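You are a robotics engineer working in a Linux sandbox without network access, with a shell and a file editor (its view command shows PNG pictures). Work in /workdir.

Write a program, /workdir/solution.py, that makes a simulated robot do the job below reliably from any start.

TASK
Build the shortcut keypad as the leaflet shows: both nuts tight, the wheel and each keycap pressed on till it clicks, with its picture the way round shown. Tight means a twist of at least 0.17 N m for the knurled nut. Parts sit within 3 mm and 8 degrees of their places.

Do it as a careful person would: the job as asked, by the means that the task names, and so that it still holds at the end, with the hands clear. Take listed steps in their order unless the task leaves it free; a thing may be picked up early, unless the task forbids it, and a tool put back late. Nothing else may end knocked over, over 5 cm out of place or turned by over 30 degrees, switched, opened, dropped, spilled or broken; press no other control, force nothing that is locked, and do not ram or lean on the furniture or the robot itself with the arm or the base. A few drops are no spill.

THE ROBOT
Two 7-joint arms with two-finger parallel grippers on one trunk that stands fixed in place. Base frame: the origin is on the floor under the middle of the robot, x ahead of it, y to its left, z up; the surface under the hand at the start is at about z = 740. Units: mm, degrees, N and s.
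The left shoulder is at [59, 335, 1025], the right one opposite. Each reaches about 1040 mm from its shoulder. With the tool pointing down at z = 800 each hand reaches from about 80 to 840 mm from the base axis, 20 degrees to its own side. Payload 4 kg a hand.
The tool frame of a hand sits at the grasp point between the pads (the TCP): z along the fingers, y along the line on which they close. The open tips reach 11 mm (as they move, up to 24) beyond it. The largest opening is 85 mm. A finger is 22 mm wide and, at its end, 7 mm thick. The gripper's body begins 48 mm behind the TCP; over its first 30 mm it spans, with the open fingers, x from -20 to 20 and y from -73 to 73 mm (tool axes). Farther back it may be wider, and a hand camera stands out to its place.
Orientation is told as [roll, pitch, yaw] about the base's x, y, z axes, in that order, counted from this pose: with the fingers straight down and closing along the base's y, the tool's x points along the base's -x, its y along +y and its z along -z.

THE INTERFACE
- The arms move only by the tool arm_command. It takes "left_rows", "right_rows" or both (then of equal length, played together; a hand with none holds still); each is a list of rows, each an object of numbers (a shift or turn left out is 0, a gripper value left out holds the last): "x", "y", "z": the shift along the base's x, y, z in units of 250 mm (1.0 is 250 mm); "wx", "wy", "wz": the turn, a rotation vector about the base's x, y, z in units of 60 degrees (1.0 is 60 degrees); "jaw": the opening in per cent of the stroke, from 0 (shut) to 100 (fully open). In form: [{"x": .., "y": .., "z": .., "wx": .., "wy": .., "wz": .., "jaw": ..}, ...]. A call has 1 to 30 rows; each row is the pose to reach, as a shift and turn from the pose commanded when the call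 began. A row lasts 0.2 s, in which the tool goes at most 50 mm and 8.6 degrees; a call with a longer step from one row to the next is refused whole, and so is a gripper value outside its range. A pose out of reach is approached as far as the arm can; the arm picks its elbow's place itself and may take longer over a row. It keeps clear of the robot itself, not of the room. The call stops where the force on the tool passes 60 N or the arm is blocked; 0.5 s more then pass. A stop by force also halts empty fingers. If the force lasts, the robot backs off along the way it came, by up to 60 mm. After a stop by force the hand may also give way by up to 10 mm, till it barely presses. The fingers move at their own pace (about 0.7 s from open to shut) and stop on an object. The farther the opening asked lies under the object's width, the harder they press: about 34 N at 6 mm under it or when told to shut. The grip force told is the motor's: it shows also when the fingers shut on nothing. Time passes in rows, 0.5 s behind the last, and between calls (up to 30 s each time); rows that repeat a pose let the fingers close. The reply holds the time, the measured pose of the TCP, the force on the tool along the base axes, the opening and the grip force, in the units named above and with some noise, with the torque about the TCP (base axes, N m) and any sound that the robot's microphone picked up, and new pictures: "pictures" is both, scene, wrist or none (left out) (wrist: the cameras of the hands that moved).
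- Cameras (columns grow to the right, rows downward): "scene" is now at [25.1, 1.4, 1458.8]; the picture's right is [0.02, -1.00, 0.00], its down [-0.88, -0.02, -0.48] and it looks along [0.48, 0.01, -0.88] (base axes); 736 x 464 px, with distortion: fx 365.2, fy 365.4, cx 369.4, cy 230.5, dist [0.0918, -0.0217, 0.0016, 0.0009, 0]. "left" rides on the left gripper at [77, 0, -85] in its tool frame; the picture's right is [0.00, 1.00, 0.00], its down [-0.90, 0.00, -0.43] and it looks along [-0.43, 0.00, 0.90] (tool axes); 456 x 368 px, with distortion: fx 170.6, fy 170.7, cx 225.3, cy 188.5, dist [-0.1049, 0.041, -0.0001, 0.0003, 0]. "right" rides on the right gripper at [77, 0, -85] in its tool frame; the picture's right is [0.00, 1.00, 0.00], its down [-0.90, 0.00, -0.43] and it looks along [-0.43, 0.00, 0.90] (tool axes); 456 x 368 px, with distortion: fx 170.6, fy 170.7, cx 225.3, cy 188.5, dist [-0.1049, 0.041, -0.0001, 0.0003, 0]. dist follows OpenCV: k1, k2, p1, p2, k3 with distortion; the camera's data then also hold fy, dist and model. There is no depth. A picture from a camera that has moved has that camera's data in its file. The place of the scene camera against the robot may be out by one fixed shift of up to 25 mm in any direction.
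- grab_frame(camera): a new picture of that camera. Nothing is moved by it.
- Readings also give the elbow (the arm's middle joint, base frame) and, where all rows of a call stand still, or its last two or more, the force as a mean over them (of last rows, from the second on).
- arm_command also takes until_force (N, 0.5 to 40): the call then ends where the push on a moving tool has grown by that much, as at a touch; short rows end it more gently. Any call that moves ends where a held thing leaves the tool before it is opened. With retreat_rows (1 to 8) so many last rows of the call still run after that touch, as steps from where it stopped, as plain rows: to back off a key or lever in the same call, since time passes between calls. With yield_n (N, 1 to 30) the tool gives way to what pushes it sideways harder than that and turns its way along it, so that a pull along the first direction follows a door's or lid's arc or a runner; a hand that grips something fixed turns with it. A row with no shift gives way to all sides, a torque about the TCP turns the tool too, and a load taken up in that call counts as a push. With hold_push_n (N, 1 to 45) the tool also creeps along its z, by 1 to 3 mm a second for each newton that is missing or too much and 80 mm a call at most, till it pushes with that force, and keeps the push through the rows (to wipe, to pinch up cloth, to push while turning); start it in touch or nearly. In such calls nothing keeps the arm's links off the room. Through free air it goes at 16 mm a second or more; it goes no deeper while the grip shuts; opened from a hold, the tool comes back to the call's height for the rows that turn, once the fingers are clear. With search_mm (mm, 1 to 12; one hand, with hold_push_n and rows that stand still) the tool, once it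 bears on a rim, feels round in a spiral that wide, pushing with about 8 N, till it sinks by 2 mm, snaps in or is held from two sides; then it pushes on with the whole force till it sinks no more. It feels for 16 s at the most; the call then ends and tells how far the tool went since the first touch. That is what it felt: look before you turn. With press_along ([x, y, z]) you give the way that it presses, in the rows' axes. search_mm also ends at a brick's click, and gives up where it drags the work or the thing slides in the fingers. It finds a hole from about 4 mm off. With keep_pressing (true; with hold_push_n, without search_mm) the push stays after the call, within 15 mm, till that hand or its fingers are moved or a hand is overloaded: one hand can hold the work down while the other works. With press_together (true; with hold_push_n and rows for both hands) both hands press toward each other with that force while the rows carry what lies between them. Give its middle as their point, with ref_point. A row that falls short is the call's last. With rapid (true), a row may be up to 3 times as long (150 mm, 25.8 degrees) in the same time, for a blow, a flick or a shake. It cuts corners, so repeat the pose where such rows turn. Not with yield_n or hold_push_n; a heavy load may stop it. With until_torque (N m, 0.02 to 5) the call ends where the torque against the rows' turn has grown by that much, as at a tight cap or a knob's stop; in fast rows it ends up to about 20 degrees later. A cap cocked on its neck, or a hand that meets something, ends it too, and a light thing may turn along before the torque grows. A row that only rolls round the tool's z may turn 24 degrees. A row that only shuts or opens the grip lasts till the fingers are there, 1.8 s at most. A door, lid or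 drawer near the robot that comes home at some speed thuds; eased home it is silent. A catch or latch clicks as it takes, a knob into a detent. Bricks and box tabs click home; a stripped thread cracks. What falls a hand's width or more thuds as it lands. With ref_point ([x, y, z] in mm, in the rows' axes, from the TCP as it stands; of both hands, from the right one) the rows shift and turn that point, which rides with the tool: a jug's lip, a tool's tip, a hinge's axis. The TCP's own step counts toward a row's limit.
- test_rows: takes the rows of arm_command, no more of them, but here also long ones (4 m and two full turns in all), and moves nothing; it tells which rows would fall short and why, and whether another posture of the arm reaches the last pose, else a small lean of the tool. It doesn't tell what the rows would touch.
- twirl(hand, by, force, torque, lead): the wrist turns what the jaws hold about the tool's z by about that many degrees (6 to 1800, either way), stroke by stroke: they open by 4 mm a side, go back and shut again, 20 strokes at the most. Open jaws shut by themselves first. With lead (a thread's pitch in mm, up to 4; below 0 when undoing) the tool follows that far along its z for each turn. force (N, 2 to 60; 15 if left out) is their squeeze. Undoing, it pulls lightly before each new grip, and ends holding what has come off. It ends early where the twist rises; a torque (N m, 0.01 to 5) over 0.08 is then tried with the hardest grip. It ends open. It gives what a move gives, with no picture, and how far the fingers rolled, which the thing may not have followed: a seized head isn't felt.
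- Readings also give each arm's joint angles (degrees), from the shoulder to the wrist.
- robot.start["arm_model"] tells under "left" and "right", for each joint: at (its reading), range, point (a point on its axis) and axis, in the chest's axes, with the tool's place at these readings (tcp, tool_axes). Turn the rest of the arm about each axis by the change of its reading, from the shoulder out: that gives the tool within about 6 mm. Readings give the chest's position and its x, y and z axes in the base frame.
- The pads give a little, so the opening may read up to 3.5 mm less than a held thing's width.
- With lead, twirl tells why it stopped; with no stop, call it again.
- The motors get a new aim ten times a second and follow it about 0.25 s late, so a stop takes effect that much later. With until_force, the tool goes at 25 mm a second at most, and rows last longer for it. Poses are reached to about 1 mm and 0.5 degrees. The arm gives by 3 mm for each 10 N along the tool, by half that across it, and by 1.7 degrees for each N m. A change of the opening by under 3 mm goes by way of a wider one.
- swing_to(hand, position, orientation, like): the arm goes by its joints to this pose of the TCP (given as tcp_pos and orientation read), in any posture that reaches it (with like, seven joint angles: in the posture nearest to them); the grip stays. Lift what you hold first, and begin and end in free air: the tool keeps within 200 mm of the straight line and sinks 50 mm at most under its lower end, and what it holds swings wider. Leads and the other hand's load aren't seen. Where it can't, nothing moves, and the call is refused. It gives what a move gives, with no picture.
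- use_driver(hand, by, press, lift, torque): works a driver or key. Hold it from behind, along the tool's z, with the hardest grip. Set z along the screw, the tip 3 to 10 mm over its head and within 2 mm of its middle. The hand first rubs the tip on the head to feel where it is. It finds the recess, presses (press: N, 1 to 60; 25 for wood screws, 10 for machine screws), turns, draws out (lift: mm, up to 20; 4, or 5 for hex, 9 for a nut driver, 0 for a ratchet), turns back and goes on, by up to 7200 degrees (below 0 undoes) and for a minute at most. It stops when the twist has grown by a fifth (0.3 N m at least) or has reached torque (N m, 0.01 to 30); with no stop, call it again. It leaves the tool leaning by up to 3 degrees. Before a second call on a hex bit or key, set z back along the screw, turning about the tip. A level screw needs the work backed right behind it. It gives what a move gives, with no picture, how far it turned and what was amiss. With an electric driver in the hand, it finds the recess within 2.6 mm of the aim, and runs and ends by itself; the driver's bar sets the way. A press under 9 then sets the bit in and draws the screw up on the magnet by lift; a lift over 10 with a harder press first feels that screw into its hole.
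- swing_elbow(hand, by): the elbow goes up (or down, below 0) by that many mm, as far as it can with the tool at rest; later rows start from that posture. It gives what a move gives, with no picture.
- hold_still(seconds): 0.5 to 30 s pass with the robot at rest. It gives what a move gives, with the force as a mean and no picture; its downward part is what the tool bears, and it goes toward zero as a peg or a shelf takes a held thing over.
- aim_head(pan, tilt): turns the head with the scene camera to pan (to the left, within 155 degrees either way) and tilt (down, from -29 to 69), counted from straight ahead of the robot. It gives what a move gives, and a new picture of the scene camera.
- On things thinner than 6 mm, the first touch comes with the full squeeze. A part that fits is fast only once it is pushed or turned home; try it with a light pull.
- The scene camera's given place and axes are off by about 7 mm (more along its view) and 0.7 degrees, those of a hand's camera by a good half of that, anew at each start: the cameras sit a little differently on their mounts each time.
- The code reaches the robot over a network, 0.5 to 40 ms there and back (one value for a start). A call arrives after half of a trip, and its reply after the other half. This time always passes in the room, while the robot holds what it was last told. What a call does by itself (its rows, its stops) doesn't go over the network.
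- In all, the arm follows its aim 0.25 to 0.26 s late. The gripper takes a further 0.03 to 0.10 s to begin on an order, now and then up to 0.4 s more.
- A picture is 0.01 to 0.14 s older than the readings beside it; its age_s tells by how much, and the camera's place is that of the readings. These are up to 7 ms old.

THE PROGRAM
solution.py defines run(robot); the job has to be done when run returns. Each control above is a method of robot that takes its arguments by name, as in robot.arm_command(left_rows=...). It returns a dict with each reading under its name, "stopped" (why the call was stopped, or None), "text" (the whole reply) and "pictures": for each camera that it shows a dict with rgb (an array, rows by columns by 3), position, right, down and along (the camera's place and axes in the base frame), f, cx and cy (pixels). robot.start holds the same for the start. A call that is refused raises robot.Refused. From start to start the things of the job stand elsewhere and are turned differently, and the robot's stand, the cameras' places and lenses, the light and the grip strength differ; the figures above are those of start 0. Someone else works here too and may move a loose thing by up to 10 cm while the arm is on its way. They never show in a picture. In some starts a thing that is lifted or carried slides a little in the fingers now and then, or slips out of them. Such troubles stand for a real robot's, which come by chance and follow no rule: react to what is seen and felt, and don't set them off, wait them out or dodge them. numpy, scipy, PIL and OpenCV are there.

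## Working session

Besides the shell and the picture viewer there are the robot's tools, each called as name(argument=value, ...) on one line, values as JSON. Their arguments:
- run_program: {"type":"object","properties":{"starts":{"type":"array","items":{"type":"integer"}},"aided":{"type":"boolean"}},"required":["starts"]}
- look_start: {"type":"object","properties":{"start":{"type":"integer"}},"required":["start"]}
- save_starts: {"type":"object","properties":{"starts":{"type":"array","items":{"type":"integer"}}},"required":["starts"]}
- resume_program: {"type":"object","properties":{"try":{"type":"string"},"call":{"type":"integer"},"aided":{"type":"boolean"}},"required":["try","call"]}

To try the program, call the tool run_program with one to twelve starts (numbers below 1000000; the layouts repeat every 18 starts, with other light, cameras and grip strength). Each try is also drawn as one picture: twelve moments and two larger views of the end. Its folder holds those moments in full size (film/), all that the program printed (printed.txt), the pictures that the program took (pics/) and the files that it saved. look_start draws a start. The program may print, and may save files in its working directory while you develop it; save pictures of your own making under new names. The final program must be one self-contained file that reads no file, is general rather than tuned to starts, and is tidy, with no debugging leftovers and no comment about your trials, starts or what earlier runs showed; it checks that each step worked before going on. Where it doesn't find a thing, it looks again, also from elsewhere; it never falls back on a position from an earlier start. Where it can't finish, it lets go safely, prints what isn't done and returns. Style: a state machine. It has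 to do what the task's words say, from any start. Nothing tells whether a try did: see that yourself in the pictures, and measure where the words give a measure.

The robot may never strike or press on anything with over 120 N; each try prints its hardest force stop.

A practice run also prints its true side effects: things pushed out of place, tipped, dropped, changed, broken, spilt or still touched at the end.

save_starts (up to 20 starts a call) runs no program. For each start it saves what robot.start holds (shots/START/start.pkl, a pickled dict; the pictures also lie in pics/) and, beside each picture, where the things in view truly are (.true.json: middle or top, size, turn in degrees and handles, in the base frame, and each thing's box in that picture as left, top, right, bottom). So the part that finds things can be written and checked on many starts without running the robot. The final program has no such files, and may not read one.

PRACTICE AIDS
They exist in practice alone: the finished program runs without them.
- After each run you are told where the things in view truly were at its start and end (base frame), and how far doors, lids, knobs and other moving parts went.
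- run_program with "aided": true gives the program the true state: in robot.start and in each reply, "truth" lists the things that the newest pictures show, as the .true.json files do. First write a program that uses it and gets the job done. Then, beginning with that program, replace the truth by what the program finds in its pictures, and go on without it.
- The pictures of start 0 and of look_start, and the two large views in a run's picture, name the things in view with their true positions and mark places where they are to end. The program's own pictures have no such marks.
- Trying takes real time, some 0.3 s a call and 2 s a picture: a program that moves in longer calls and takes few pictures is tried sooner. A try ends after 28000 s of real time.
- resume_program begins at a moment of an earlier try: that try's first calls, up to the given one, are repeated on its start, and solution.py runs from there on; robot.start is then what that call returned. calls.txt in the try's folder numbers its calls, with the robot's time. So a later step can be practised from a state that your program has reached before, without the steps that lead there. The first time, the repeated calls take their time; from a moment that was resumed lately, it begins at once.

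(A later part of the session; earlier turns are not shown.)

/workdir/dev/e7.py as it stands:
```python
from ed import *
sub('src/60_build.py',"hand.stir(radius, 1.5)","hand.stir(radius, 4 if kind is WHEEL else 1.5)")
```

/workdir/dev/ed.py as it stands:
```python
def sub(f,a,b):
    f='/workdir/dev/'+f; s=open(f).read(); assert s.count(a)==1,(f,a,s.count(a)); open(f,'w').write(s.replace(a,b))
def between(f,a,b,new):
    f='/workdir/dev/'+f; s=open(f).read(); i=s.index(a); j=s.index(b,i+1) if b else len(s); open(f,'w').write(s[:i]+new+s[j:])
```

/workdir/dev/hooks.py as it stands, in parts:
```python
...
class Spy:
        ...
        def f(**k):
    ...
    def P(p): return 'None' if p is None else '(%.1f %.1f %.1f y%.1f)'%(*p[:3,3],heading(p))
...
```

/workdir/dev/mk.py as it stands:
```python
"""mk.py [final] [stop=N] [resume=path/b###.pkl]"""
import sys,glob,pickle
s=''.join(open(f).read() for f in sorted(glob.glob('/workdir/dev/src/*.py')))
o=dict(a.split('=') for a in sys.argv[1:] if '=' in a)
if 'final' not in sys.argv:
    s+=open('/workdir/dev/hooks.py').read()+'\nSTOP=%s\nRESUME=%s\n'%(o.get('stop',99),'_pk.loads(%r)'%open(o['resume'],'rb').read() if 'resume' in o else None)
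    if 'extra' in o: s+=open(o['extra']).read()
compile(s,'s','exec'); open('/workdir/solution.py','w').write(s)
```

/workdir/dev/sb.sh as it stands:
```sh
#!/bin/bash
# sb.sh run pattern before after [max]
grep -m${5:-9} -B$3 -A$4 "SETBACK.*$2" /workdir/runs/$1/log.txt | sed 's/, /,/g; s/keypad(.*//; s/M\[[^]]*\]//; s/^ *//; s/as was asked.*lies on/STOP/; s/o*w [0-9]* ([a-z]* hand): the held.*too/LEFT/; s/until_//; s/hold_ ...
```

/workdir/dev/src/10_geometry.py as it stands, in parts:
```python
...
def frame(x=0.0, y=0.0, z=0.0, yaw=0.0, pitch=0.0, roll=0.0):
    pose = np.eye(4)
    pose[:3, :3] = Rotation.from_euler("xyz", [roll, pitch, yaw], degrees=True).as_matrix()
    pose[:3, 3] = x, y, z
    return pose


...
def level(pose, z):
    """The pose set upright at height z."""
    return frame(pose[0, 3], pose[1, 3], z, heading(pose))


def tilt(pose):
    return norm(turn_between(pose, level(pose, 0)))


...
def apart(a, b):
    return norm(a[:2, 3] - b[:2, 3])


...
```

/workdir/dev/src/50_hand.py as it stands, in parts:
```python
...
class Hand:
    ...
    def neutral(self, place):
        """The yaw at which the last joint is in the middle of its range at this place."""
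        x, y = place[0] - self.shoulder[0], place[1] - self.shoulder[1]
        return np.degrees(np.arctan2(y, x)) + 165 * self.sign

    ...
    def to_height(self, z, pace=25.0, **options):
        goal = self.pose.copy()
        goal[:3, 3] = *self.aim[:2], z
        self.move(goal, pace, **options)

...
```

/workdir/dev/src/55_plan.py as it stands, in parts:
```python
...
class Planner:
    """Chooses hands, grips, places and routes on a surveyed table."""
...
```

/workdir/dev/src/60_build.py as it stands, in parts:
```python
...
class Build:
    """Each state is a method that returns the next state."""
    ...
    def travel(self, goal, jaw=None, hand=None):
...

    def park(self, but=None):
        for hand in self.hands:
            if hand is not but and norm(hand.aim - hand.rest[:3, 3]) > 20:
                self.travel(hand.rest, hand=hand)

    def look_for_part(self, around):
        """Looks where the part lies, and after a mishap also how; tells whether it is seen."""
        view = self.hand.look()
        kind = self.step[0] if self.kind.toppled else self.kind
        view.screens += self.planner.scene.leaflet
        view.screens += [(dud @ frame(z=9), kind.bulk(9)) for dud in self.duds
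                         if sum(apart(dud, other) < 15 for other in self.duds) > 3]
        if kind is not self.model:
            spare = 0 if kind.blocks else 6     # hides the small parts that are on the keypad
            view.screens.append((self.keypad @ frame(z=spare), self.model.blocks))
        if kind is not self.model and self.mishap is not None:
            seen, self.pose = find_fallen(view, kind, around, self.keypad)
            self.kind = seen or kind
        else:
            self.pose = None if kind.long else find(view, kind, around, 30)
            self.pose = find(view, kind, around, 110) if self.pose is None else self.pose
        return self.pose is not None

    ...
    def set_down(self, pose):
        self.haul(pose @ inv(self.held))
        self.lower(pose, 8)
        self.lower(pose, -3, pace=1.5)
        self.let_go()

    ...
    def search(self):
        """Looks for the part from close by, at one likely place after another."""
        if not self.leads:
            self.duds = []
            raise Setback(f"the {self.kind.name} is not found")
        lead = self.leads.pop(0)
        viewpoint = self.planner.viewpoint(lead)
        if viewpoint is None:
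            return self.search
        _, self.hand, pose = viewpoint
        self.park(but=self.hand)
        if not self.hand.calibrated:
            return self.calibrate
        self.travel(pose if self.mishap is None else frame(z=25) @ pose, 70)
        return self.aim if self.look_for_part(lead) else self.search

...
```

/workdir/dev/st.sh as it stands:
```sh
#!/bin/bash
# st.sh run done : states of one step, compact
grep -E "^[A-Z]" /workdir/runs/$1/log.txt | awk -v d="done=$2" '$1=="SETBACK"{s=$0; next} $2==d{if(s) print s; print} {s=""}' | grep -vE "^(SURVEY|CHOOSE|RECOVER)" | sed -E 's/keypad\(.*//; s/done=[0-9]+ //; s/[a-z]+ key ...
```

```bash
cd /workdir/dev; ./st.sh 041_start39 8
```

```text
.SEARCH #9 r 0 (324.9 -12.8 0.0 y-24.5) | AIM #12 r 0 (324.9 -12.8 0.0 y-24.5) | SETBACK the fingers did not close on the black keycap| GRASP #17 r 0 (324.9 -12.8 0.0 y-24.5) | SEARCH #24 r 0 (331.2 -15.1 0.0 y74.0) | AIM #28 l 0 (337.0 -15.6 0.0 y55.5) | AIM #31 l 0 (336.7 -14.6 0.0 y59.5) | GRASP #37 l 0 (336.7 -14.6 0.0 y59.5) | SET_ASIDE #43 l 0 (336.7 -14.6 0.0 y59.5) | SEARCH #50 r 0 (436.3 -34.6 0.0 y61.5) | AIM #54 l 0 (437.6 -34.6 0.0 y58.5) | GRASP #60 l 0 (437.6 -34.6 0.0 y58.5) | SET_ASIDE #66 l 0 (437.6 -34.6 0.0 y58.5) | SEARCH #73 l 0 (471.6 30.8 0.0 y65.5) | AIM #76 l 0 (471.7 32.0 0.0 y67.0) | GRASP #82 l 0 (471.7 32.0 0.0 y67.0) | SET_ASIDE #88 l 0 (471.7 32.0 0.0 y67.0) | SEARCH #95 r 0 (440.1 -32.4 0.0 y63.0) | AIM #98 r 180 (440.1 -32.4 0.0 y61.5) | GRASP #103 r 180 (440.1 -32.4 0.0 y61.5) | CARRY #109 r 180 (440.1 -32.4 0.0 y61.5) | INSERT #112 r 180 (440.1 -32.4 0.0 y61.5) | PRESS #115 r 180 (440.1 -32.4 0.0 y61.5) | 
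```

```bash
cd /workdir/dev; cat > x6.py <<'E'

_grip=Planner.grip; _strain=Planner.strain
def grip(P,kind,pose,place,tried=(),hands=None):
    if tried or kind.long or hands or abs(pose[1,3]-304)<5: return _grip(P,kind,pose,place,tried,hands)
    P.strain=lambda h,p,b: _strain(P,h,p,b)+(50 if p[2,3]<40 and tilt(p)<25 else 0)
    g=_grip(P,kind,pose,place,tried,hands); del P.strain; print(kind.name,g[1].side,g[2:])
    return g
Planner.grip=grip
E
python3 mk.py extra=x6.py stop=7
```

```text
(no output)
```

run_program(starts=[105,106,108], aided=true)

```text
start 105: the program ran to its end; ended at 1057 s after 581 calls; force stops 0; side effects: none; picture: runs/042_start105/film.png
truly, at the start (base frame, mm): keypad case middle [431.0, -19.0, 761.0], turned -90.0 degrees; flat battery middle [331.0, 304.0, 746.0], turned 70.0 degrees; switch board middle [456.0, 205.0, 751.0], turned -85.0 degrees; key plate middle [550.0, 73.0, 744.0], turned 91.0 degrees; knurled nut middle [283.0, -53.0, 748.0], turned -176.0 degrees; knurled nut middle [349.0, -123.0, 748.0], turned 61.0 degrees; red keycap middle [428.0, -238.0, 746.0], turned 78.0 degrees; green keycap middle [392.0, -163.0, 746.0], turned 79.0 degrees; yellow keycap middle [370.0, 44.0, 746.0], turned 53.0 degrees; blue keycap middle [397.0, -290.0, 746.0], turned -92.0 degrees; white keycap middle [562.0, -290.0, 746.0], turned 47.0 degrees; black keycap middle [514.0, -119.0, 746.0], turned 169.0 degrees; orange keycap middle [457.0, -176.0, 746.0], turned 12.0 degrees; purple keycap middle [308.0, 5.0, 746.0], turned 106.0 degrees; keypad wheel middle [350.0, -10.0, 748.0], turned -76.0 degrees; keypad leaflet middle [724.0, -94.0, 873.0], turned -98.0 degrees
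truly, at the end (base frame, mm): keypad case middle [432.0, -20.0, 761.0], turned -90.0 degrees; switch board middle [431.0, -20.0, 770.0], turned -90.0 degrees; key plate middle [432.0, -20.0, 765.0], turned -90.0 degrees; knurled nut middle [431.0, -103.0, 777.0], turned 102.0 degrees; knurled nut middle [432.0, 63.0, 777.0], turned -18.0 degrees; red keycap middle [449.0, 30.0, 779.0], turned -90.0 degrees; green keycap middle [449.0, 7.0, 779.0], turned -90.0 degrees; yellow keycap middle [370.0, 44.0, 746.0], turned 53.0 degrees; blue keycap middle [397.0, -290.0, 746.0], turned -92.0 degrees; white keycap middle [562.0, -290.0, 746.0], turned 47.0 degrees; black keycap middle [514.0, -119.0, 746.0], turned 169.0 degrees; orange keycap middle [457.0, -176.0, 746.0], turned 12.0 degrees; purple keycap middle [308.0, 5.0, 746.0], turned 106.0 degrees; keypad wheel middle [350.0, -10.0, 748.0], turned -76.0 degrees; lid middle [650.0, 570.0, 908.0], turned -95.0 degrees; putty eraser middle [398.0, -610.0, 749.0], turned -98.0 degrees
setback: the battery does not go in
setback: the part slipped out of the fingers
nut right (300, 30)
nut right (300, 30)
red keycap right (180, 30)
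setback: the part slipped out of the fingers
green keycap right (180, 30)
not done: white keycap, black keycap, yellow keycap, orange keycap, blue keycap, purple keycap, wheel

start 106: the program ran to its end; ended at 977 s after 557 calls; force stops 0; side effects: none; picture: runs/042_start106/film.png
truly, at the start (base frame, mm): keypad case middle [446.0, 49.0, 761.0], turned -91.0 degrees; flat battery middle [364.0, -10.0, 746.0], turned 52.0 degrees; switch board middle [396.0, 277.0, 751.0], turned -112.0 degrees; key plate middle [567.0, 323.0, 744.0], turned -75.0 degrees; knurled nut middle [262.0, 153.0, 748.0], turned -132.0 degrees; knurled nut middle [255.0, 207.0, 748.0], turned -27.0 degrees; red keycap middle [348.0, -98.0, 746.0], turned -47.0 degrees; green keycap middle [395.0, -78.0, 746.0], turned -176.0 degrees; yellow keycap middle [422.0, -277.0, 746.0], turned -8.0 degrees; blue keycap middle [327.0, -236.0, 746.0], turned -2.0 degrees; white keycap middle [321.0, 55.0, 746.0], turned 26.0 degrees; black keycap middle [509.0, 33.0, 746.0], turned 14.0 degrees; orange keycap middle [560.0, -137.0, 746.0], turned 87.0 degrees; purple keycap middle [271.0, 49.0, 746.0], turned -135.0 degrees; keypad wheel middle [509.0, -152.0, 748.0], turned 164.0 degrees; keypad leaflet middle [742.0, 113.0, 873.0], turned -90.0 degrees
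truly, at the end (base frame, mm): keypad case middle [445.0, 51.0, 761.0], turned -91.0 degrees; switch board middle [445.0, 52.0, 770.0], turned -91.0 degrees; key plate middle [445.0, 52.0, 765.0], turned -91.0 degrees; knurled nut middle [447.0, 134.0, 777.0], turned 144.0 degrees; knurled nut middle [443.0, -32.0, 777.0], turned -112.0 degrees; red keycap middle [463.0, 101.0, 779.0], turned -91.0 degrees; green keycap middle [463.0, 78.0, 779.0], turned -91.0 degrees; yellow keycap middle [422.0, -277.0, 746.0], turned -8.0 degrees; blue keycap middle [327.0, -236.0, 746.0], turned -2.0 degrees; white keycap middle [321.0, 55.0, 746.0], turned 26.0 degrees; black keycap middle [509.0, 33.0, 746.0], turned 14.0 degrees; orange keycap middle [560.0, -137.0, 746.0], turned 87.0 degrees; purple keycap middle [271.0, 49.0, 746.0], turned -135.0 degrees; keypad wheel middle [509.0, -152.0, 748.0], turned 164.0 degrees; putty eraser middle [398.0, -510.0, 749.0], turned -98.0 degrees; pastels middle [498.0, -500.0, 750.0], turned -84.0 degrees
battery left (0, 30)
battery left (0, 30)
nut left (30, 30)
nut left (30, 30)
red keycap right (0, 30)
green keycap right (90, 30)
not done: white keycap, black keycap, yellow keycap, orange keycap, blue keycap, purple keycap, wheel

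start 108: the program ran to its end; ended at 956 s after 518 calls; force stops 0; side effects: none; picture: runs/042_start108/film.png
truly, at the start (base frame, mm): keypad case middle [500.0, -83.0, 761.0], turned -4.0 degrees; flat battery middle [496.0, 166.0, 746.0], turned 110.0 degrees; switch board middle [566.0, 137.0, 751.0], turned -89.0 degrees; key plate middle [669.0, 203.0, 744.0], turned 92.0 degrees; knurled nut middle [474.0, 60.0, 748.0], turned -157.0 degrees; knurled nut middle [508.0, -169.0, 748.0], turned -50.0 degrees; red keycap middle [606.0, -236.0, 746.0], turned 51.0 degrees; green keycap middle [359.0, -98.0, 746.0], turned -152.0 degrees; yellow keycap middle [351.0, -209.0, 746.0], turned -79.0 degrees; blue keycap middle [651.0, 5.0, 746.0], turned -149.0 degrees; white keycap middle [423.0, 63.0, 746.0], turned 81.0 degrees; black keycap middle [543.0, -9.0, 746.0], turned -55.0 degrees; orange keycap middle [432.0, -239.0, 746.0], turned 169.0 degrees; purple keycap middle [396.0, -298.0, 746.0], turned -163.0 degrees; keypad wheel middle [369.0, 81.0, 748.0], turned 106.0 degrees
truly, at the end (base frame, mm): keypad case middle [501.0, -85.0, 761.0], turned -4.0 degrees; switch board middle [502.0, -85.0, 770.0], turned 177.0 degrees; key plate middle [502.0, -85.0, 765.0], turned 177.0 degrees; knurled nut middle [584.0, -90.0, 777.0], turned -31.0 degrees; knurled nut middle [418.0, -80.0, 777.0], turned -134.0 degrees; red keycap middle [551.0, -105.0, 779.0], turned 176.0 degrees; green keycap middle [528.0, -104.0, 779.0], turned 176.0 degrees; yellow keycap middle [351.0, -209.0, 746.0], turned -79.0 degrees; blue keycap middle [651.0, 5.0, 746.0], turned -149.0 degrees; white keycap middle [423.0, 63.0, 746.0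], turned 81.0 degrees; black keycap middle [543.0, -9.0, 746.0], turned -55.0 degrees; orange keycap middle [432.0, -239.0, 746.0], turned 169.0 degrees; purple keycap middle [396.0, -298.0, 746.0], turned -163.0 degrees; keypad wheel middle [369.0, 81.0, 748.0], turned 106.0 degrees; putty eraser middle [498.0, -610.0, 749.0], turned -98.0 degrees; pastels middle [598.0, -600.0, 750.0], turned -84.0 degrees
battery left (0, 30)
battery left (0, 30)
setback: the fingers did not close on the battery
nut left (30, 30)
nut left (60, 30)
red keycap right (270, 30)
green keycap left (270, 30)
not done: white keycap, black keycap, yellow keycap, orange keycap, blue keycap, purple keycap, wheel
```

```bash
cd /workdir/dev; ./st.sh 042_start105 0; ./sb.sh 042_start105 "go in" 36 0; ./st.sh 042_start108 0; ./sb.sh 042_start108 "close" 6 0
```

```text
AIM #3 battery l 0 (321.4 307.0 0.0 y69.0) | CALIBRATE #15 battery l 0 (321.4 307.0 0.0 y69.0) | AIM #21 battery l 0 (331.1 304.3 0.0 y69.8) | GRASP #25 battery l 0 (331.1 304.3 0.0 y69.8) | CARRY #30 battery l 0 (331.1 304.3 0.0 y69.8) | CARRY #36 battery l 0 (331.1 304.3 0.0 y69.8) | INSERT #41 battery l 0 (331.1 304.3 0.0 y69.8) | RETRY #41 battery l 0 (331.1 304.3 0.0 y69.8) | CARRY #47 battery l 0 (331.1 304.3 0.0 y69.8) | INSERT #52 battery l 0 (331.1 304.3 0.0 y69.8) | SETBACK the battery does not go in| RETRY #52 battery l 0 (331.1 304.3 0.0 y69.8) | AIM #64 battery l 0 (331.2 303.7 0.0 y69.7) | GRASP #68 battery l 0 (331.2 303.7 0.0 y69.7) | SETBACK the part slipped out of the fingers| CARRY #70 battery l 0 (331.2 303.7 0.0 y69.7) | AIM #77 battery l 0 (357.2 142.8 0.0 y101.8) | GRASP #81 battery l 0 (357.2 142.8 0.0 y101.8) | CARRY #87 battery l 0 (357.2 142.8 0.0 y101.8) | INSERT #90 battery l 0 (357.2 142.8 0.0 y101.8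) | LAY_DOWN #92 battery l 0 (357.2 142.8 0.0 y101.8) | 
AIM done=0 #21 t41 battery left turn=0 part(331.1 304.3 0.0 y69.8) 
#22 t42 l n1 -> 331.6 303.3 77.6 y69.9 w31.0 F[-0.2,-0.1,-0.3] 
#23 t44 l n2 force=3 -> 331.1 303.6 31.9 y69.9 w31.0 F[-0.9,0.0,-0.1] 
#24 t46 l n4 force=3 -> 330.8 304.0 26.1 y69.9 w31.0 F[-0.6,0.1,0.1] 
#25 t47 l n1 jaw=0 -> 330.8 304.0 26.4 y69.9 w22.3 F[0.2,-0.3,1.0] | battery [ 0.2 0. -20.4] y70 tilt0 g23
GRASP done=0 #25 t47 battery left turn=0 part(331.1 304.3 0.0 y69.8) 
#26 t48 l n4 -> 330.9 304.6 55.1 y69.8 w22.3 F[-0.3,-0.1,0.5] | battery [ 0.1 -0.6 -20.1] y70 tilt0 g23
#27 t53 l n23 -> 359.9 29.6 54.6 y89.6 w22.3 F[0.0,-0.2,-0.3] | battery [ 0.1 0.4 -20.6] y90 tilt0 g23
#28 t54 l n1 -> 359.2 28.9 80.1 y90.1 w22.3 F[0.5,0.6,-0.6] | battery [ -0.2 0.1 -21.1] y90 tilt0 g23
#29 t55 l n1 -> 359.0 29.1 79.7 y90.1 w22.3 F[0.2,1.2,0.7] | battery [ 0. -0.1 -20.7] y90 tilt0 g23
CARRY done=0 #30 t55 battery left turn=0 part(331.1 304.3 0.0 y69.8) 
#31 t57 l n4 -> 359.0 29.7 54.2 y90.1 w22.3 F[-0.4,-0.3,-0.3] | battery [ 0. -0.7 -23.2] y90 tilt0 g22
#32 t59 l n8 -> 492.9 25.7 55.1 y89.7 w22.3 F[0.1,-0.2,0.2] | battery [ 0.1 0.3 -23.1] y90 tilt0 g23
#33 t60 l n2 -> 492.9 25.4 79.0 y89.7 w22.3 F[0.1,-0.9,-0.5] | battery [ 0.1 -0.4 -23. ] y90 tilt0 g23
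#34 t61 l n1 -> 493.1 25.4 79.8 y89.7 w22.3 F[0.1,-0.1,-1.0] | battery [ -0.1 -0.4 -23.8] y90 tilt0 g23
#36 t63 l n2 -> 492.3 -19.8 79.5 y89.2 w22.3 F[-0.5,0.3,0.2] | battery [ -0.3 -0.2 -23.5] y89 tilt0 g23
CARRY done=0 #36 t63 battery left turn=0 part(331.1 304.3 0.0 y69.8) 
#37 t65 l n3 -> 431.0 -20.3 79.5 y89.8 w22.3 F[0.5,1.0,0.5] | battery [ 0. -0.7 -23.5] y90 tilt0 g23
#38 t67 l n2 force=3 -> 431.1 -19.7 42.2 y89.3 w22.3 F[0.1,-0.9,-0.2] | case [ -0.1 0.7 -21.2] y-90 tilt0 g23
#39 t69 l n9 force=2 -> 431.3 -19.9 35.6 y89.7 w22.3 F[-0.6,0.3,1.3] STOP | case [ -0.3 0.9 -14.6] y-90 tilt0 g23
#40 t76 l n30 hp=1.5 -> 430.6 -19.6 35.5 y89.7 w22.3 F[-0.2,0.8,1.1] | case [ 0.4 0.6 -14.5] y-90 tilt0 g23
#41 t82 l n30 hp=1.5 -> 430.8 -18.8 35.5 y89.7 w22.3 F[-0.4,1.9,2.7] | case [ 0.2 -0.2 -14.5] y-90 tilt0 g23
INSERT done=0 #41 t82 battery left turn=0 part(331.1 304.3 0.0 y69.8) 
RETRY done=0 #41 t82 battery left turn=0 part(331.1 304.3 0.0 y69.8) 
#42 t84 l n6 -> 431.0 -20.3 80.6 y89.7 w22.3 F[0.2,0.5,-1.2] | battery [ 0. 0.3 -23.6] y90 tilt0 g23
#43 t85 l n4 -> 370.0 0.9 55.5 y89.6 w22.3 F[-0.6,-0.1,-0.8] | battery [ 0. 0.1 -23.5] y90 tilt0 g23
#44 t86 l n1 -> 370.5 1.0 80.1 y89.6 w22.3 F[-0.4,-0.3,-1.5] | battery [ 0.5 0. -23.1] y90 tilt0 g23
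#45 t87 l n1 -> 370.6 1.0 80.2 y89.6 w22.3 F[-0.3,0.5,0.4] | battery [ 0.4 0. -23.2] y90 tilt0 g23
#47 t88 l n2 -> 369.6 -19.6 79.6 y89.7 w22.3 F[-0.3,0.9,-0.8] | battery [ 0.4 -0.4 -23.6] y90 tilt0 g23
CARRY done=0 #47 t88 battery left turn=0 part(331.1 304.3 0.0 y69.8) 
#48 t89 l n3 -> 430.7 -19.4 78.9 y89.7 w22.3 F[1.0,-0.1,0.1] | battery [ 0.3 -0.6 -22.9] y90 tilt0 g22
#49 t91 l n2 force=3 -> 431.1 -19.4 42.8 y89.7 w22.3 F[-0.2,-0.6,-0.5] | case [ -0.1 0.4 -21.8] y-90 tilt0 g23
#50 t93 l n10 force=2 -> 431.2 -19.1 38.7 y89.7 w22.3 F[-0.7,0.4,-0.7] STOP | case [ -0.2 0.1 -17.7] y-90 tilt0 g23
#51 t100 l n30 hp=1.5 -> 430.6 -19.1 35.7 y89.6 w22.3 F[0.0,0.1,0.9] | case [ 0.4 0.1 -14.7] y-90 tilt0 g23
#52 t106 l n30 hp=1.5 -> 430.4 -18.6 35.7 y89.7 w22.3 F[0.8,2.7,1.2] | case [ 0.6 0.6 -14.7] y-90 tilt0 g23
INSERT done=0 #52 t106 battery left turn=0 part(331.1 304.3 0.0 y69.8) 
SETBACK the battery does not go in
AIM #3 battery l 0 (500.0 172.5 0.0 y113.0) | CALIBRATE #15 battery l 0 (500.0 172.5 0.0 y113.0) | AIM #21 battery l 0 (496.1 166.0 0.0 y109.6) | SETBACK the fingers did not close on the battery| GRASP #26 battery l 0 (496.1 166.0 0.0 y109.6) | AIM #34 battery l 0 (466.3 251.2 0.0 y109.8) | GRASP #38 battery l 0 (466.3 251.2 0.0 y109.8) | CARRY #44 battery l 0 (466.3 251.2 0.0 y109.8) | INSERT #47 battery l 0 (466.3 251.2 0.0 y109.8) | LAY_DOWN #49 battery l 0 (466.3 251.2 0.0 y109.8) | 
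AIM done=0 #21 t44 battery left turn=0 part(496.1 166.0 0.0 y109.6) 
#22 t46 l n4 -> 483.3 201.3 72.5 y109.6 w31.1 F[0.3,0.4,-1.3] 
#23 t48 l n2 force=3 -> 491.6 180.5 31.8 y109.7 w31.1 F[-0.3,-0.5,0.1] 
#24 t49 l n4 force=3 -> 492.6 177.2 29.5 y109.6 w31.1 F[0.1,-0.2,0.2] 
#25 t50 l n1 jaw=0 -> 492.6 177.3 29.5 y109.2 w0.1 F[0.2,-1.0,-0.6] | battery [-26.6 73.7 -23.5] y110 tilt0 g20
#26 t52 l n1 jaw=31 -> 492.6 177.3 29.5 y109.2 w30.7 F[0.2,-0.5,0.3] 
SETBACK the fingers did not close on the battery
```

```bash
cd /workdir/dev; cat > x7.py <<'E'

_grip=Planner.grip; _carry=Build.carry; _done=[]
WHERE={'battery':(1,235,316),'nut':(0,240,-300),'red keycap':(0,250,-335)}
def grip(P,kind,pose,place,tried=(),hands=None):
    if kind.name in WHERE and kind.name not in _done: hands=[P.hands[WHERE[kind.name][0]]]
    g=_grip(P,kind,pose,place,tried,hands); print(kind.name,pose[:2,3],g and (g[1].side,g[2:]))
    return g
Planner.grip=grip
def wrapped(f):
    def carry(b):
        n=b.kind.name
        if n not in WHERE or n in _done: return f(b)
        _done.append(n); x,y=WHERE[n][1:]
        b.set_down(level(frame(x,y,0,b.hand.neutral((x,y))-40*b.hand.sign)@b.held,0)); b.hand.to_height(92)
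        return b.survey
    return carry
Build.carry=wrapped(Build.carry); Build.set_aside=wrapped(Build.set_aside)
E
python3 mk.py extra=x7.py stop=6
```

```text
(no output)
```

run_program(starts=[105], aided=true)

```text
start 105: the program ran to its end; ended at 858 s after 411 calls; force stops 0; side effects: none; picture: runs/043_start105/film.png
truly, at the start (base frame, mm): keypad case middle [431.0, -19.0, 761.0], turned -90.0 degrees; flat battery middle [331.0, 304.0, 746.0], turned 70.0 degrees; switch board middle [456.0, 205.0, 751.0], turned -85.0 degrees; key plate middle [550.0, 73.0, 744.0], turned 91.0 degrees; knurled nut middle [283.0, -53.0, 748.0], turned -176.0 degrees; knurled nut middle [349.0, -123.0, 748.0], turned 61.0 degrees; red keycap middle [428.0, -238.0, 746.0], turned 78.0 degrees; green keycap middle [392.0, -163.0, 746.0], turned 79.0 degrees; yellow keycap middle [370.0, 44.0, 746.0], turned 53.0 degrees; blue keycap middle [397.0, -290.0, 746.0], turned -92.0 degrees; white keycap middle [562.0, -290.0, 746.0], turned 47.0 degrees; black keycap middle [514.0, -119.0, 746.0], turned 169.0 degrees; orange keycap middle [457.0, -176.0, 746.0], turned 12.0 degrees; purple keycap middle [308.0, 5.0, 746.0], turned 106.0 degrees; keypad wheel middle [350.0, -10.0, 748.0], turned -76.0 degrees; keypad leaflet middle [724.0, -94.0, 873.0], turned -98.0 degrees
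truly, at the end (base frame, mm): keypad case middle [431.0, -19.0, 761.0], turned -90.0 degrees; flat battery middle [331.0, 304.0, 746.0], turned 70.0 degrees; switch board middle [456.0, 205.0, 751.0], turned -85.0 degrees; key plate middle [550.0, 73.0, 744.0], turned 91.0 degrees; knurled nut middle [283.0, -53.0, 748.0], turned -176.0 degrees; knurled nut middle [349.0, -123.0, 748.0], turned 61.0 degrees; red keycap middle [428.0, -238.0, 746.0], turned 78.0 degrees; green keycap middle [392.0, -163.0, 746.0], turned 79.0 degrees; yellow keycap middle [370.0, 44.0, 746.0], turned 53.0 degrees; blue keycap middle [397.0, -290.0, 746.0], turned -92.0 degrees; white keycap middle [562.0, -290.0, 746.0], turned 47.0 degrees; black keycap middle [514.0, -119.0, 746.0], turned 169.0 degrees; orange keycap middle [457.0, -176.0, 746.0], turned 12.0 degrees; purple keycap middle [308.0, 5.0, 746.0], turned 106.0 degrees; keypad wheel middle [350.0, -10.0, 748.0], turned -76.0 degrees; lid middle [650.0, 570.0, 908.0], turned -95.0 degrees
battery [320.  307.5] ('right', (0, 0))
battery [331.1 303. ] ('right', (0, 0))
setback: the fingers met something on their way to the battery
battery [328.6 303. ] ('right', (0, 0))
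setback: the fingers met something on their way to the battery
battery [331.1 303. ] ('right', (0, 0))
setback: the fingers met something on their way to the battery
battery [330.  302.5] ('right', (0, 0))
setback: the fingers met something on their way to the battery
battery [331.1 303. ] ('right', (0, 0))
battery [331.4 304.5] ('right', (0, 0))
setback: the battery is not found
battery [331.4 304.5] ('right', (0, 0))
setback: the fingers met something on their way to the battery
battery [330.5 303.9] ('right', (0, 0))
setback: the fingers met something on their way to the battery
battery [331.4 304.5] ('right', (0, 0))
setback: the fingers met something on their way to the battery
battery [331.1 303. ] ('right', (0, 0))
setback: the fingers met something on their way to the battery
battery [330.5 303.9] ('right', (0, 0))
battery [325.2 310.4] ('right', (0, 0))
battery [330.5 305.9] ('right', (180, 30))
battery [326.1 306.1] ('right', (180, 30))
setback: the battery is not found
battery [331.4 304.5] ('right', (0, 0))
setback: the fingers met something on their way to the battery
battery [331.1 303. ] ('right', (0, 0))
setback: the fingers met something on their way to the battery
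battery [329.  304.4] ('right', (0, 0))
not done: battery, board, plate, nut, nut, red keycap, green keycap, white keycap, black keycap, yellow keycap, orange keycap, blue keycap, purple keycap, wheel
```

```bash
cd /workdir/dev; ./sb.sh 043_start105 "met some" 9 2 2; head -c 1500 ../runs/043_start105/calls.txt | tail -c 500; grep -E "^ *2[3-6]\b" ../runs/043_start105/calls.txt | cut -c1-400; ./st.sh 043_start105 0 | cut -c1-1800
```

```text
SURVEY done=0 #18 t39 battery right turn=0 part(320.0 307.5 0.0 y67.0) 
CHOOSE done=0 #18 t39 battery right turn=0 part(331.1 303.0 0.0 y69.0) 
#19 t46 r n19 jaw=31 -> 331.3 299.6 91.9 y68.9 w30.7 F[-0.3,0.6,-0.6] 
#20 t48 r n1 -> 331.7 299.5 92.5 y69.0 w30.7 F[-0.6,-0.7,0.3] 
AIM done=0 #21 t48 battery right turn=0 part(331.7 304.3 0.0 y69.7) 
#22 t49 r n1 -> 331.5 299.6 91.3 y69.0 w30.7 F[0.6,0.0,-0.7] 
#23 t49 r n3 force=3 -> 331.5 299.5 91.4 y69.0 w30.7 F[-0.2,-0.3,-0.8] 
#24 t52 r n30 force=3 -> 330.9 299.9 85.0 y69.0 w30.7 F[1.1,0.4,0.7] 
#25 t53 r n30 force=3 -> 330.9 299.8 84.8 y69.0 w30.7 F[-0.1,-0.6,0.3] 
SETBACK the fingers met something on their way to the battery
GRASP done=0 #25 t53 battery right turn=0 part(331.7 304.3 0.0 y69.7) 
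#26 t54 r n1 -> 330.9 299.8 84.9 y68.9 w30.7 F[0.0,-0.3,0.1] 
--
SURVEY done=0 #29 t61 battery right turn=0 part(331.7 304.3 0.0 y69.7) 
CHOOSE done=0 #29 t61 battery right turn=0 part(328.6 303.0 0.0 y67.0) 
#30 t69 r n19 jaw=31 -> 328.4 304.3 93.1 y67.1 w30.7 F[-0.2,0.5,0.8] 
#31 t70 r n1 -> 328.7 303.7 93.0 y67.0 w30.7 F[0.2,0.3,-0.6] 
AIM done=0 #32 t70 battery right turn=0 part(331.3 303.9 0.0 y69.8) 
#33 t73 r n1 -> 328.6 303.7 93.1 y67.0 w30.7 F[-0.1,0.0,-0.2] 
#34 t74 r n3 force=3 -> 328.6 303.7 93.1 y67.0 w30.7 F[0.5,-0.5,-0.3] 
#35 t76 r n30 force=3 -> 328.8 303.9 88.4 y67.0 w30.7 F[0.7,0.6,-1.4] 
#36 t77 r n30 force=3 -> 328.8 303.9 88.6 y67.0 w30.7 F[-0.5,-0.3,0.6] 
SETBACK the fingers met something on their way to the battery
GRASP done=0 #36 t77 battery right turn=0 part(331.3 303.9 0.0 y69.8) 
#37 t78 r n1 -> 328.8 303.9 88.6 y67.0 w30.7 F[0.7,-0.3,0.1] 

48 105.9 s arm_command
49 107.2 s aim_head
50 117.3 s arm_command
51 118.8 s arm_command
52 118.8 s grab_frame
53 121.7 s arm_command
54 122.4 s arm_command
55 124.5 s arm_command
56 125.4 s arm_command
57 126.1 s arm_command
58 131.8 s arm_command
59 133.1 s aim_head
60 142.4 s arm_command
61 143.9 s arm_command
62 144.0 s grab_frame
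63 151.2 s arm_command
64 154.2 s arm_command
65 154.9 s arm_command
66 155.0 s grab_frame
67 157.8 s arm_command
68 158.6 s arm_command
69 158.6 s grab_frame
70 23 49.4 s arm_command
24 52.0 s arm_command
25 53.0 s arm_command
26 53.7 s arm_command
AIM #3 battery r 0 (320.0 307.5 0.0 y67.0) | CALIBRATE #15 battery r 0 (320.0 307.5 0.0 y67.0) | AIM #21 battery r 0 (331.7 304.3 0.0 y69.7) | SETBACK the fingers met something on their way to the battery| GRASP #25 battery r 0 (331.7 304.3 0.0 y69.7) | AIM #32 battery r 0 (331.3 303.9 0.0 y69.8) | SETBACK the fingers met something on their way to the battery| GRASP #36 battery r 0 (331.3 303.9 0.0 y69.8) | AIM #42 battery r 0 (331.7 304.1 0.0 y69.7) | SETBACK the fingers met something on their way to the battery| GRASP #46 battery r 0 (331.7 304.1 0.0 y69.7) | AIM #52 battery r 0 (331.2 303.8 0.0 y69.9) | SETBACK the fingers met something on their way to the battery| GRASP #56 battery r 0 (331.2 303.8 0.0 y69.9) | AIM #62 battery r 0 None | .CALIBRATE #75 battery l 0 None | AIM #81 battery r 0 None | .........................................SETBACK the battery is not found| .AIM #207 battery r 0 (331.1 303.7 0.0 y70.6) | SETBACK the fingers met something on their way to the battery| GRASP #211 battery r 0 (331.1 303.7 0.0 y70.6) | AIM #218 battery r 0 (331.3 303.7 0.0 y69.9) | SETBACK the fingers met something on their way to the battery| GRASP #222 battery r 0 (331.3 303.7 0.0 y69.9) | AIM #228 battery r 0 (331.2 303.8 0.0 y69.8) | SETBACK the fingers met something on their way to the battery| GRASP #232 battery r 0 (331.2 303.8 0.0 y69.8) | AIM #238 battery r 0 (331.4 303.6 0.0 y69.7) | SETBACK the fingers met something on their way to the battery| GRASP #242 battery r 0 (331.4 303.6 0.0 y69.7) | AIM #248 battery r 0 None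 | SEARCH #252 battery l 0 (325.2 310.4 15.4 y58.0) | AIM #256 battery r 0 None | ..................SEARCH #318 battery l 0 (330.5 305.9 17.8 y68.9) | AIM #322 battery r 180 (326.1 306.1 26.2 y70.0) | AIM #325 battery r 180 None | ...................
```

```bash
cd /workdir/dev; cat > ../solution.py <<'E'
def run(robot):
    def show(r): print([l for l in r['text'].splitlines() if not l.startswith(('left_f','right_f','left_g','right_g','chest','head','time'))])
    print(robot.test_rows(right_rows=[{'z':-0.1},{'z':-0.25}])['text'])
    show(robot.arm_command(right_rows=[{'z':-0.1}]))
    show(robot.arm_command(left_rows=[{'x':0.16*i,'y':0.05*i} for i in (1,2,3)]))
    print(robot.test_rows(right_rows=[{'z':-0.1},{'z':-0.25}])['text'])
    show(robot.arm_command(right_rows=[{'z':-0.1}]))
E
```

```text
(no output)
```

resume_program(try="043_start105", call=21, aided=true)

```text
start 105: the program ran to its end; ended at 51 s after 5 calls; force stops 0; side effects: none; picture: runs/044_start105/film.png
truly, at the start (base frame, mm): keypad case middle [431.0, -19.0, 761.0], turned -90.0 degrees; flat battery middle [331.0, 304.0, 746.0], turned 70.0 degrees; switch board middle [456.0, 205.0, 751.0], turned -85.0 degrees; key plate middle [550.0, 73.0, 744.0], turned 91.0 degrees; knurled nut middle [283.0, -53.0, 748.0], turned -176.0 degrees; knurled nut middle [349.0, -123.0, 748.0], turned 61.0 degrees; red keycap middle [428.0, -238.0, 746.0], turned 78.0 degrees; green keycap middle [392.0, -163.0, 746.0], turned 79.0 degrees; yellow keycap middle [370.0, 44.0, 746.0], turned 53.0 degrees; blue keycap middle [397.0, -290.0, 746.0], turned -92.0 degrees; white keycap middle [562.0, -290.0, 746.0], turned 47.0 degrees; black keycap middle [514.0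, -119.0, 746.0], turned 169.0 degrees; orange keycap middle [457.0, -176.0, 746.0], turned 12.0 degrees; purple keycap middle [308.0, 5.0, 746.0], turned 106.0 degrees; keypad wheel middle [350.0, -10.0, 748.0], turned -76.0 degrees; keypad leaflet middle [724.0, -94.0, 873.0], turned -98.0 degrees
truly, at the end (base frame, mm): keypad case middle [431.0, -19.0, 761.0], turned -90.0 degrees; flat battery middle [296.0, 219.0, 746.0], turned 77.0 degrees; switch board middle [456.0, 205.0, 751.0], turned -85.0 degrees; key plate middle [550.0, 73.0, 744.0], turned 91.0 degrees; knurled nut middle [283.0, -53.0, 748.0], turned -176.0 degrees; knurled nut middle [349.0, -123.0, 748.0], turned 61.0 degrees; red keycap middle [428.0, -238.0, 746.0], turned 78.0 degrees; green keycap middle [392.0, -163.0, 746.0], turned 79.0 degrees; yellow keycap middle [370.0, 44.0, 746.0], turned 53.0 degrees; blue keycap middle [397.0, -290.0, 746.0], turned -92.0 degrees; white keycap middle [562.0, -290.0, 746.0], turned 47.0 degrees; black keycap middle [514.0, -119.0, 746.0], turned 169.0 degrees; orange keycap middle [457.0, -176.0, 746.0], turned 12.0 degrees; purple keycap middle [308.0, 5.0, 746.0], turned 106.0 degrees; keypad wheel middle [350.0, -10.0, 748.0], turned -76.0 degrees; lid middle [650.0, 570.0, 908.0], turned -95.0 degrees
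right hand would fall short: row 1, 2 (row 1: the arm would meet the other arm; short by 24.0 mm and 0.0 degrees; another posture of the arm reaches the last pose)
['left_tcp_pos: [399.1, 420.2, 1019.4]', 'left_orientation: [-0.1, 0.1, 80.0]', 'left_joint angles: [-11.0, 7.7, 4.8, 103.3, -0.8, 69.0, 116.1]', 'left_elbow: [113.9, 344.6, 1440.6]', 'right_tcp_pos: [331.5, 299.4, 831.3]', 'right_orientation: [-0.1, -0.1, 69.0]', 'right_joint angles: [54.1, 71.5, -53.7, 37.2, 50.2, 85.0, 165.5]', 'right_elbow: [298.9, -12.8, 1163.1]', 'right hand out of reach, approached as far as the arm can: row 1 (row 1: the arm would meet the other arm; short by 24.0 mm and 0.0 degrees)', "right joints allow a turn about the tool's z of: [360.0, -10.0]"]
['left_tcp_pos: [520.4, 456.9, 1018.9]', 'left_orientation: [0.1, 0.2, 80.0]', 'left_joint angles: [-12.4, 24.3, 5.0, 80.3, -2.2, 75.5, 117.6]', 'left_elbow: [230.5, 377.2, 1409.5]', 'right_tcp_pos: [331.6, 299.5, 831.6]', 'right_orientation: [-0.1, -0.1, 69.0]', 'right_joint angles: [54.1, 71.5, -53.7, 37.2, 50.2, 85.0, 165.5]', 'right_elbow: [298.9, -12.8, 1163.1]', "left joints allow a turn about the tool's z of: [110.0, -330.0]"]
every row is in reach
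['left_tcp_pos: [520.0, 456.7, 1019.3]', 'left_orientation: [-0.1, 0.1, 80.0]', 'left_joint angles: [-12.4, 24.2, 5.0, 80.5, -2.2, 75.4, 117.5]', 'left_elbow: [232.1, 373.8, 1407.5]', 'right_tcp_pos: [331.2, 299.5, 805.0]', 'right_orientation: [-0.1, 0.0, 69.0]', 'right_joint angles: [53.7, 73.0, -53.0, 39.1, 50.5, 82.2, 164.7]', 'right_elbow: [304.2, -11.7, 1154.4]', "right joints allow a turn about the tool's z of: [360.0, -10.0]"]
```

```bash
cd /workdir/dev; cat > /tmp/e.py <<'E'
from ed import *
f='src/60_build.py'
between(f,'    def park(self, but=None):','    def look_for_part','''    def park(self, but=None, clear_of=np.eye(4)):
        """Takes the hands out of the way, farther ahead if the other one is to reach across."""
        for hand in self.hands:
            rest = hand.rest if apart(hand.rest, clear_of) > 215 else frame(140) @ hand.rest
            if hand is not but and norm(hand.aim - rest[:3, 3]) > 20:
                self.travel(rest, hand=hand)

''')
sub(f,'''        _, self.hand, pose = viewpoint
        self.park(but=self.hand)''','''        _, self.hand, pose = viewpoint
        self.park(but=self.hand, clear_of=pose)''')
sub(f,'''= grip
        self.park(but=self.hand)''','''= grip
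        self.park(but=self.hand, clear_of=before)''')
E
PYTHONPATH=. python3 /tmp/e.py; python3 mk.py extra=x7.py stop=6
```

```text
(no output)
```

run_program(starts=[105], aided=true)

```text
start 105: the program ran to its end; ended at 1908 s after 751 calls; force stops 0; side effects: kp board on the floor; picture: runs/045_start105/film.png
truly, at the start (base frame, mm): keypad case middle [431.0, -19.0, 761.0], turned -90.0 degrees; flat battery middle [331.0, 304.0, 746.0], turned 70.0 degrees; switch board middle [456.0, 205.0, 751.0], turned -85.0 degrees; key plate middle [550.0, 73.0, 744.0], turned 91.0 degrees; knurled nut middle [283.0, -53.0, 748.0], turned -176.0 degrees; knurled nut middle [349.0, -123.0, 748.0], turned 61.0 degrees; red keycap middle [428.0, -238.0, 746.0], turned 78.0 degrees; green keycap middle [392.0, -163.0, 746.0], turned 79.0 degrees; yellow keycap middle [370.0, 44.0, 746.0], turned 53.0 degrees; blue keycap middle [397.0, -290.0, 746.0], turned -92.0 degrees; white keycap middle [562.0, -290.0, 746.0], turned 47.0 degrees; black keycap middle [514.0, -119.0, 746.0], turned 169.0 degrees; orange keycap middle [457.0, -176.0, 746.0], turned 12.0 degrees; purple keycap middle [308.0, 5.0, 746.0], turned 106.0 degrees; keypad wheel middle [350.0, -10.0, 748.0], turned -76.0 degrees; keypad leaflet middle [724.0, -94.0, 873.0], turned -98.0 degrees
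truly, at the end (base frame, mm): keypad case middle [431.0, -19.0, 761.0], turned -90.0 degrees; flat battery middle [431.0, -20.0, 752.0], turned -90.0 degrees; key plate middle [550.0, 73.0, 744.0], turned 91.0 degrees; knurled nut middle [283.0, -53.0, 748.0], turned -176.0 degrees; knurled nut middle [349.0, -123.0, 748.0], turned 61.0 degrees; red keycap middle [428.0, -238.0, 746.0], turned 78.0 degrees; green keycap middle [392.0, -163.0, 746.0], turned 79.0 degrees; yellow keycap middle [371.0, 44.0, 746.0], turned 53.0 degrees; blue keycap middle [397.0, -290.0, 746.0], turned -92.0 degrees; white keycap middle [562.0, -290.0, 746.0], turned 47.0 degrees; black keycap middle [514.0, -119.0, 746.0], turned 169.0 degrees; orange keycap middle [457.0, -176.0, 746.0], turned 12.0 degrees; purple keycap middle [308.0, 5.0, 746.0], turned 106.0 degrees; keypad wheel middle [351.0, -10.0, 748.0], turned -76.0 degrees; lid middle [650.0, 570.0, 908.0], turned -95.0 degrees; putty eraser middle [398.0, -610.0, 749.0], turned -98.0 degrees
battery [320.  307.5] ('right', (0, 0))
battery [331.1 303. ] ('right', (0, 0))
battery [235. 315.] ('left', (180, 30))
battery [235. 315.] ('left', (180, 30))
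battery [358.8 107.7] ('left', (0, 0))
board [457.3 205.6] ('left', (180, 0))
setback: the part slipped out of the fingers
board [499.7 157.5] ('left', (180, 0))
setback: the part slipped out of the fingers
setback: the board is not found
setback: the board is not found
setback: the board is not found
setback: the board is not found
setback: the board is not found
setback: the board is not found
not done: board, plate, nut, nut, red keycap, green keycap, white keycap, black keycap, yellow keycap, orange keycap, blue keycap, purple keycap, wheel
```

```bash
cd /workdir/dev; ./sb.sh 045_start105 "slipped" 14 6 2; ls ../runs/045_start105/ | head -40 | tr '\n' ' '; ls ../runs/045_start105/pics | grep png | head -40 | tr '\n' ' '
```

```text
CHECK done=1 #98 t183 battery left turn=0 part(358.2 108.0 0.0 y29.8) 
#99 t187 l n13 -> 400.8 419.3 280.8 y80.1 w69.9 F[0.3,0.3,-0.4] 
SURVEY done=1 #100 t188 battery left turn=0 part(358.2 108.0 0.0 y29.8) 
CHOOSE done=1 #100 t188 board left turn=0 part(457.3 205.6 0.0 y-86.0) 
#101 t193 l n12 jaw=57 -> 455.6 209.1 91.3 y94.1 w57.2 F[-0.5,-0.2,-0.5] 
#102 t194 l n1 -> 455.7 209.1 91.7 y94.0 w57.2 F[-0.4,0.3,0.6] 
AIM done=1 #103 t194 board left turn=180 part(456.3 204.6 0.0 y-85.0) 
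#104 t196 l n1 -> 455.7 208.0 73.5 y94.9 w57.2 F[0.4,0.3,0.6] 
#105 t199 l n2 force=3 -> 455.3 208.9 27.9 y94.9 w57.2 F[0.2,0.1,0.0] 
#106 t200 l n4 force=3 -> 456.3 208.6 23.8 y94.9 w57.2 F[0.1,-0.2,0.8] 
#107 t202 l n1 jaw=0 -> 456.4 208.5 23.9 y95.0 w48.1 F[0.7,0.0,1.6] | board [ 0.6 -3.5 -12.9] y-85 tilt0 g23
GRASP done=1 #107 t202 board left turn=180 part(456.3 204.6 0.0 y-85.0) 
#108 t203 l n4 -> 455.5 207.8 52.8 y95.0 w48.1 F[0.0,0.2,0.3] | board [ 0.5 -3.8 -12.8] y-85 tilt0 g23
#109 t206 l n11 -> 523.8 83.3 51.8 y96.2 w0.0 F[-0.6,-1.3,-0.1] LEFT | plate [ 26.2 -10.3 -47.8] y91 tilt0 g17
SETBACK the part slipped out of the fingers
CARRY done=1 #109 t206 board left turn=180 part(456.3 204.6 0.0 y-85.0) 
#110 t206 l n1 -> 525.4 85.8 51.7 y96.3 w0.0 F[0.3,0.6,0.1] | plate [ 24.6 -12.8 -47.7] y91 tilt0 g18
RECOVER done=1 #110 t206 board left turn=180 part(456.3 204.6 0.0 y-85.0) 
#111 t207 l n2 -> 525.2 86.5 91.6 y96.3 w0.0 F[0.5,-0.3,-0.1] | plate [ 24.8 -13.5 -87.6] y91 tilt0 g17
#112 t211 l n12 -> 400.6 420.3 279.1 y79.9 w0.0 F[-0.5,0.4,-0.7] | lid [ 249.4 149.7 -111.1] y-95 tilt0 g17
SURVEY done=1 #113 t212 board left turn=180 part(456.3 204.6 0.0 y-85.0) 
CHOOSE done=1 #113 t212 board left turn=180 part(499.7 157.5 0.0 y-79.0) 
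#114 t216 l n10 jaw=57 -> 499.8 161.9 93.0 y101.5 w57.6 F[0.1,-0.9,-0.4] 
#115 t217 l n1 -> 499.6 161.8 92.7 y101.1 w57.6 F[-0.4,0.2,-0.7] 
AIM done=1 #116 t217 board left turn=180 part(497.1 156.5 4.8 y-79.7) 
#117 t222 l n1 -> 488.8 160.3 78.2 y100.3 w57.6 F[0.2,-0.7,-0.2] 
#118 t225 l n2 force=3 -> 493.9 160.9 33.1 y100.3 w57.6 F[-0.8,0.1,-0.1] 
#119 t226 l n4 force=3 -> 493.5 160.5 28.4 y100.3 w57.6 F[-0.7,0.1,0.0] 
#120 t228 l n1 jaw=0 -> 493.4 160.6 28.6 y100.3 w47.8 F[0.0,0.1,0.1] | board [ 2.6 -3.6 -12.6] y-80 tilt7 g23
#121 t229 l n5 -> 494.0 160.9 56.2 y100.4 w47.8 F[0.4,-0.6,-0.9] | board [ 2. -3.9 -12.2] y-80 tilt7 g23
#122 t230 l n1 -> 494.2 161.0 56.5 y100.4 w47.8 F[-0.3,-0.3,-0.7] | board [ 0.8 -4. -12.5] y-80 tilt0 g22
GRASP done=1 #122 t230 board left turn=180 part(497.1 156.5 4.8 y-79.7) 
#123 t231 l n1 -> 493.6 160.8 52.2 y100.3 w47.8 F[-0.8,0.0,0.6] | board [ 1.4 -3.8 -12.2] y-80 tilt0 g23
#124 t235 l n20 -> 351.6 26.4 51.6 y89.7 w37.4 F[0.5,0.4,-0.5] 
SETBACK the part slipped out of the fingers
CARRY done=1 #124 t235 board left turn=180 part(497.1 156.5 4.8 y-79.7) 
#125 t236 l n1 -> 351.4 26.5 51.4 y89.6 w4.9 F[-0.2,-0.1,-0.3] | board [-16.4 -0.5 -27.4] y-94 tilt8 g20
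RECOVER done=1 #125 t236 board left turn=180 part(497.1 156.5 4.8 y-79.7) 
#126 t237 l n2 -> 351.9 26.7 91.7 y89.7 w4.9 F[0.3,-0.1,-1.6] | board [-16.9 -0.7 -27.7] y-94 tilt8 g20
#127 t241 l n14 -> 400.3 418.5 280.7 y80.2 w3.7 F[0.2,-0.1,-0.6] | board [-17.3 1.5 -27.7] y-102 tilt8 g20
SURVEY done=1 #128 t243 board left turn=180 part(497.1 156.5 4.8 y-79.7) 
b000.pkl b016.pkl b019.pkl b034.pkl b049.pkl b051.pkl b067.pkl b098.pkl b110.pkl b125.pkl b230.pkl b334.pkl b438.pkl b542.pkl b646.pkl calls.txt film film.png log.txt miss.txt pics printed.txt s003.pkl s019.pkl s020.pkl s037.pkl s051.pkl s052.pkl s071.pkl s100.pkl s113.pkl s128.pkl s232.pkl s336.pkl s440.pkl s544.pkl s648.pkl solution.py v007_calibrate.pkl v010_calibrate.pkl 000_left.png 000_right.png 000_scene.png 004_scene.png 009_right.png 013_right.png 016_right.png 020_right.png 024_scene.png 025_scene.png 030_right.png 047_scene.png 051_left.png 054_left.png 058_left.png 062_left.png 065_scene.png 066_scene.png 070_left.png 089_scene.png 092_left.png 103_left.png 108_left.png 120_left.png 122_scene.png 125_left.png 137_scene.png 140_left.png 154_scene.png 157_left.png 160_left.png 164_left.png 167_left.png 172_right.png 177_left.png 181_right.png 185_right.png 188_right.png 193_left.png 196_left.png 
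```

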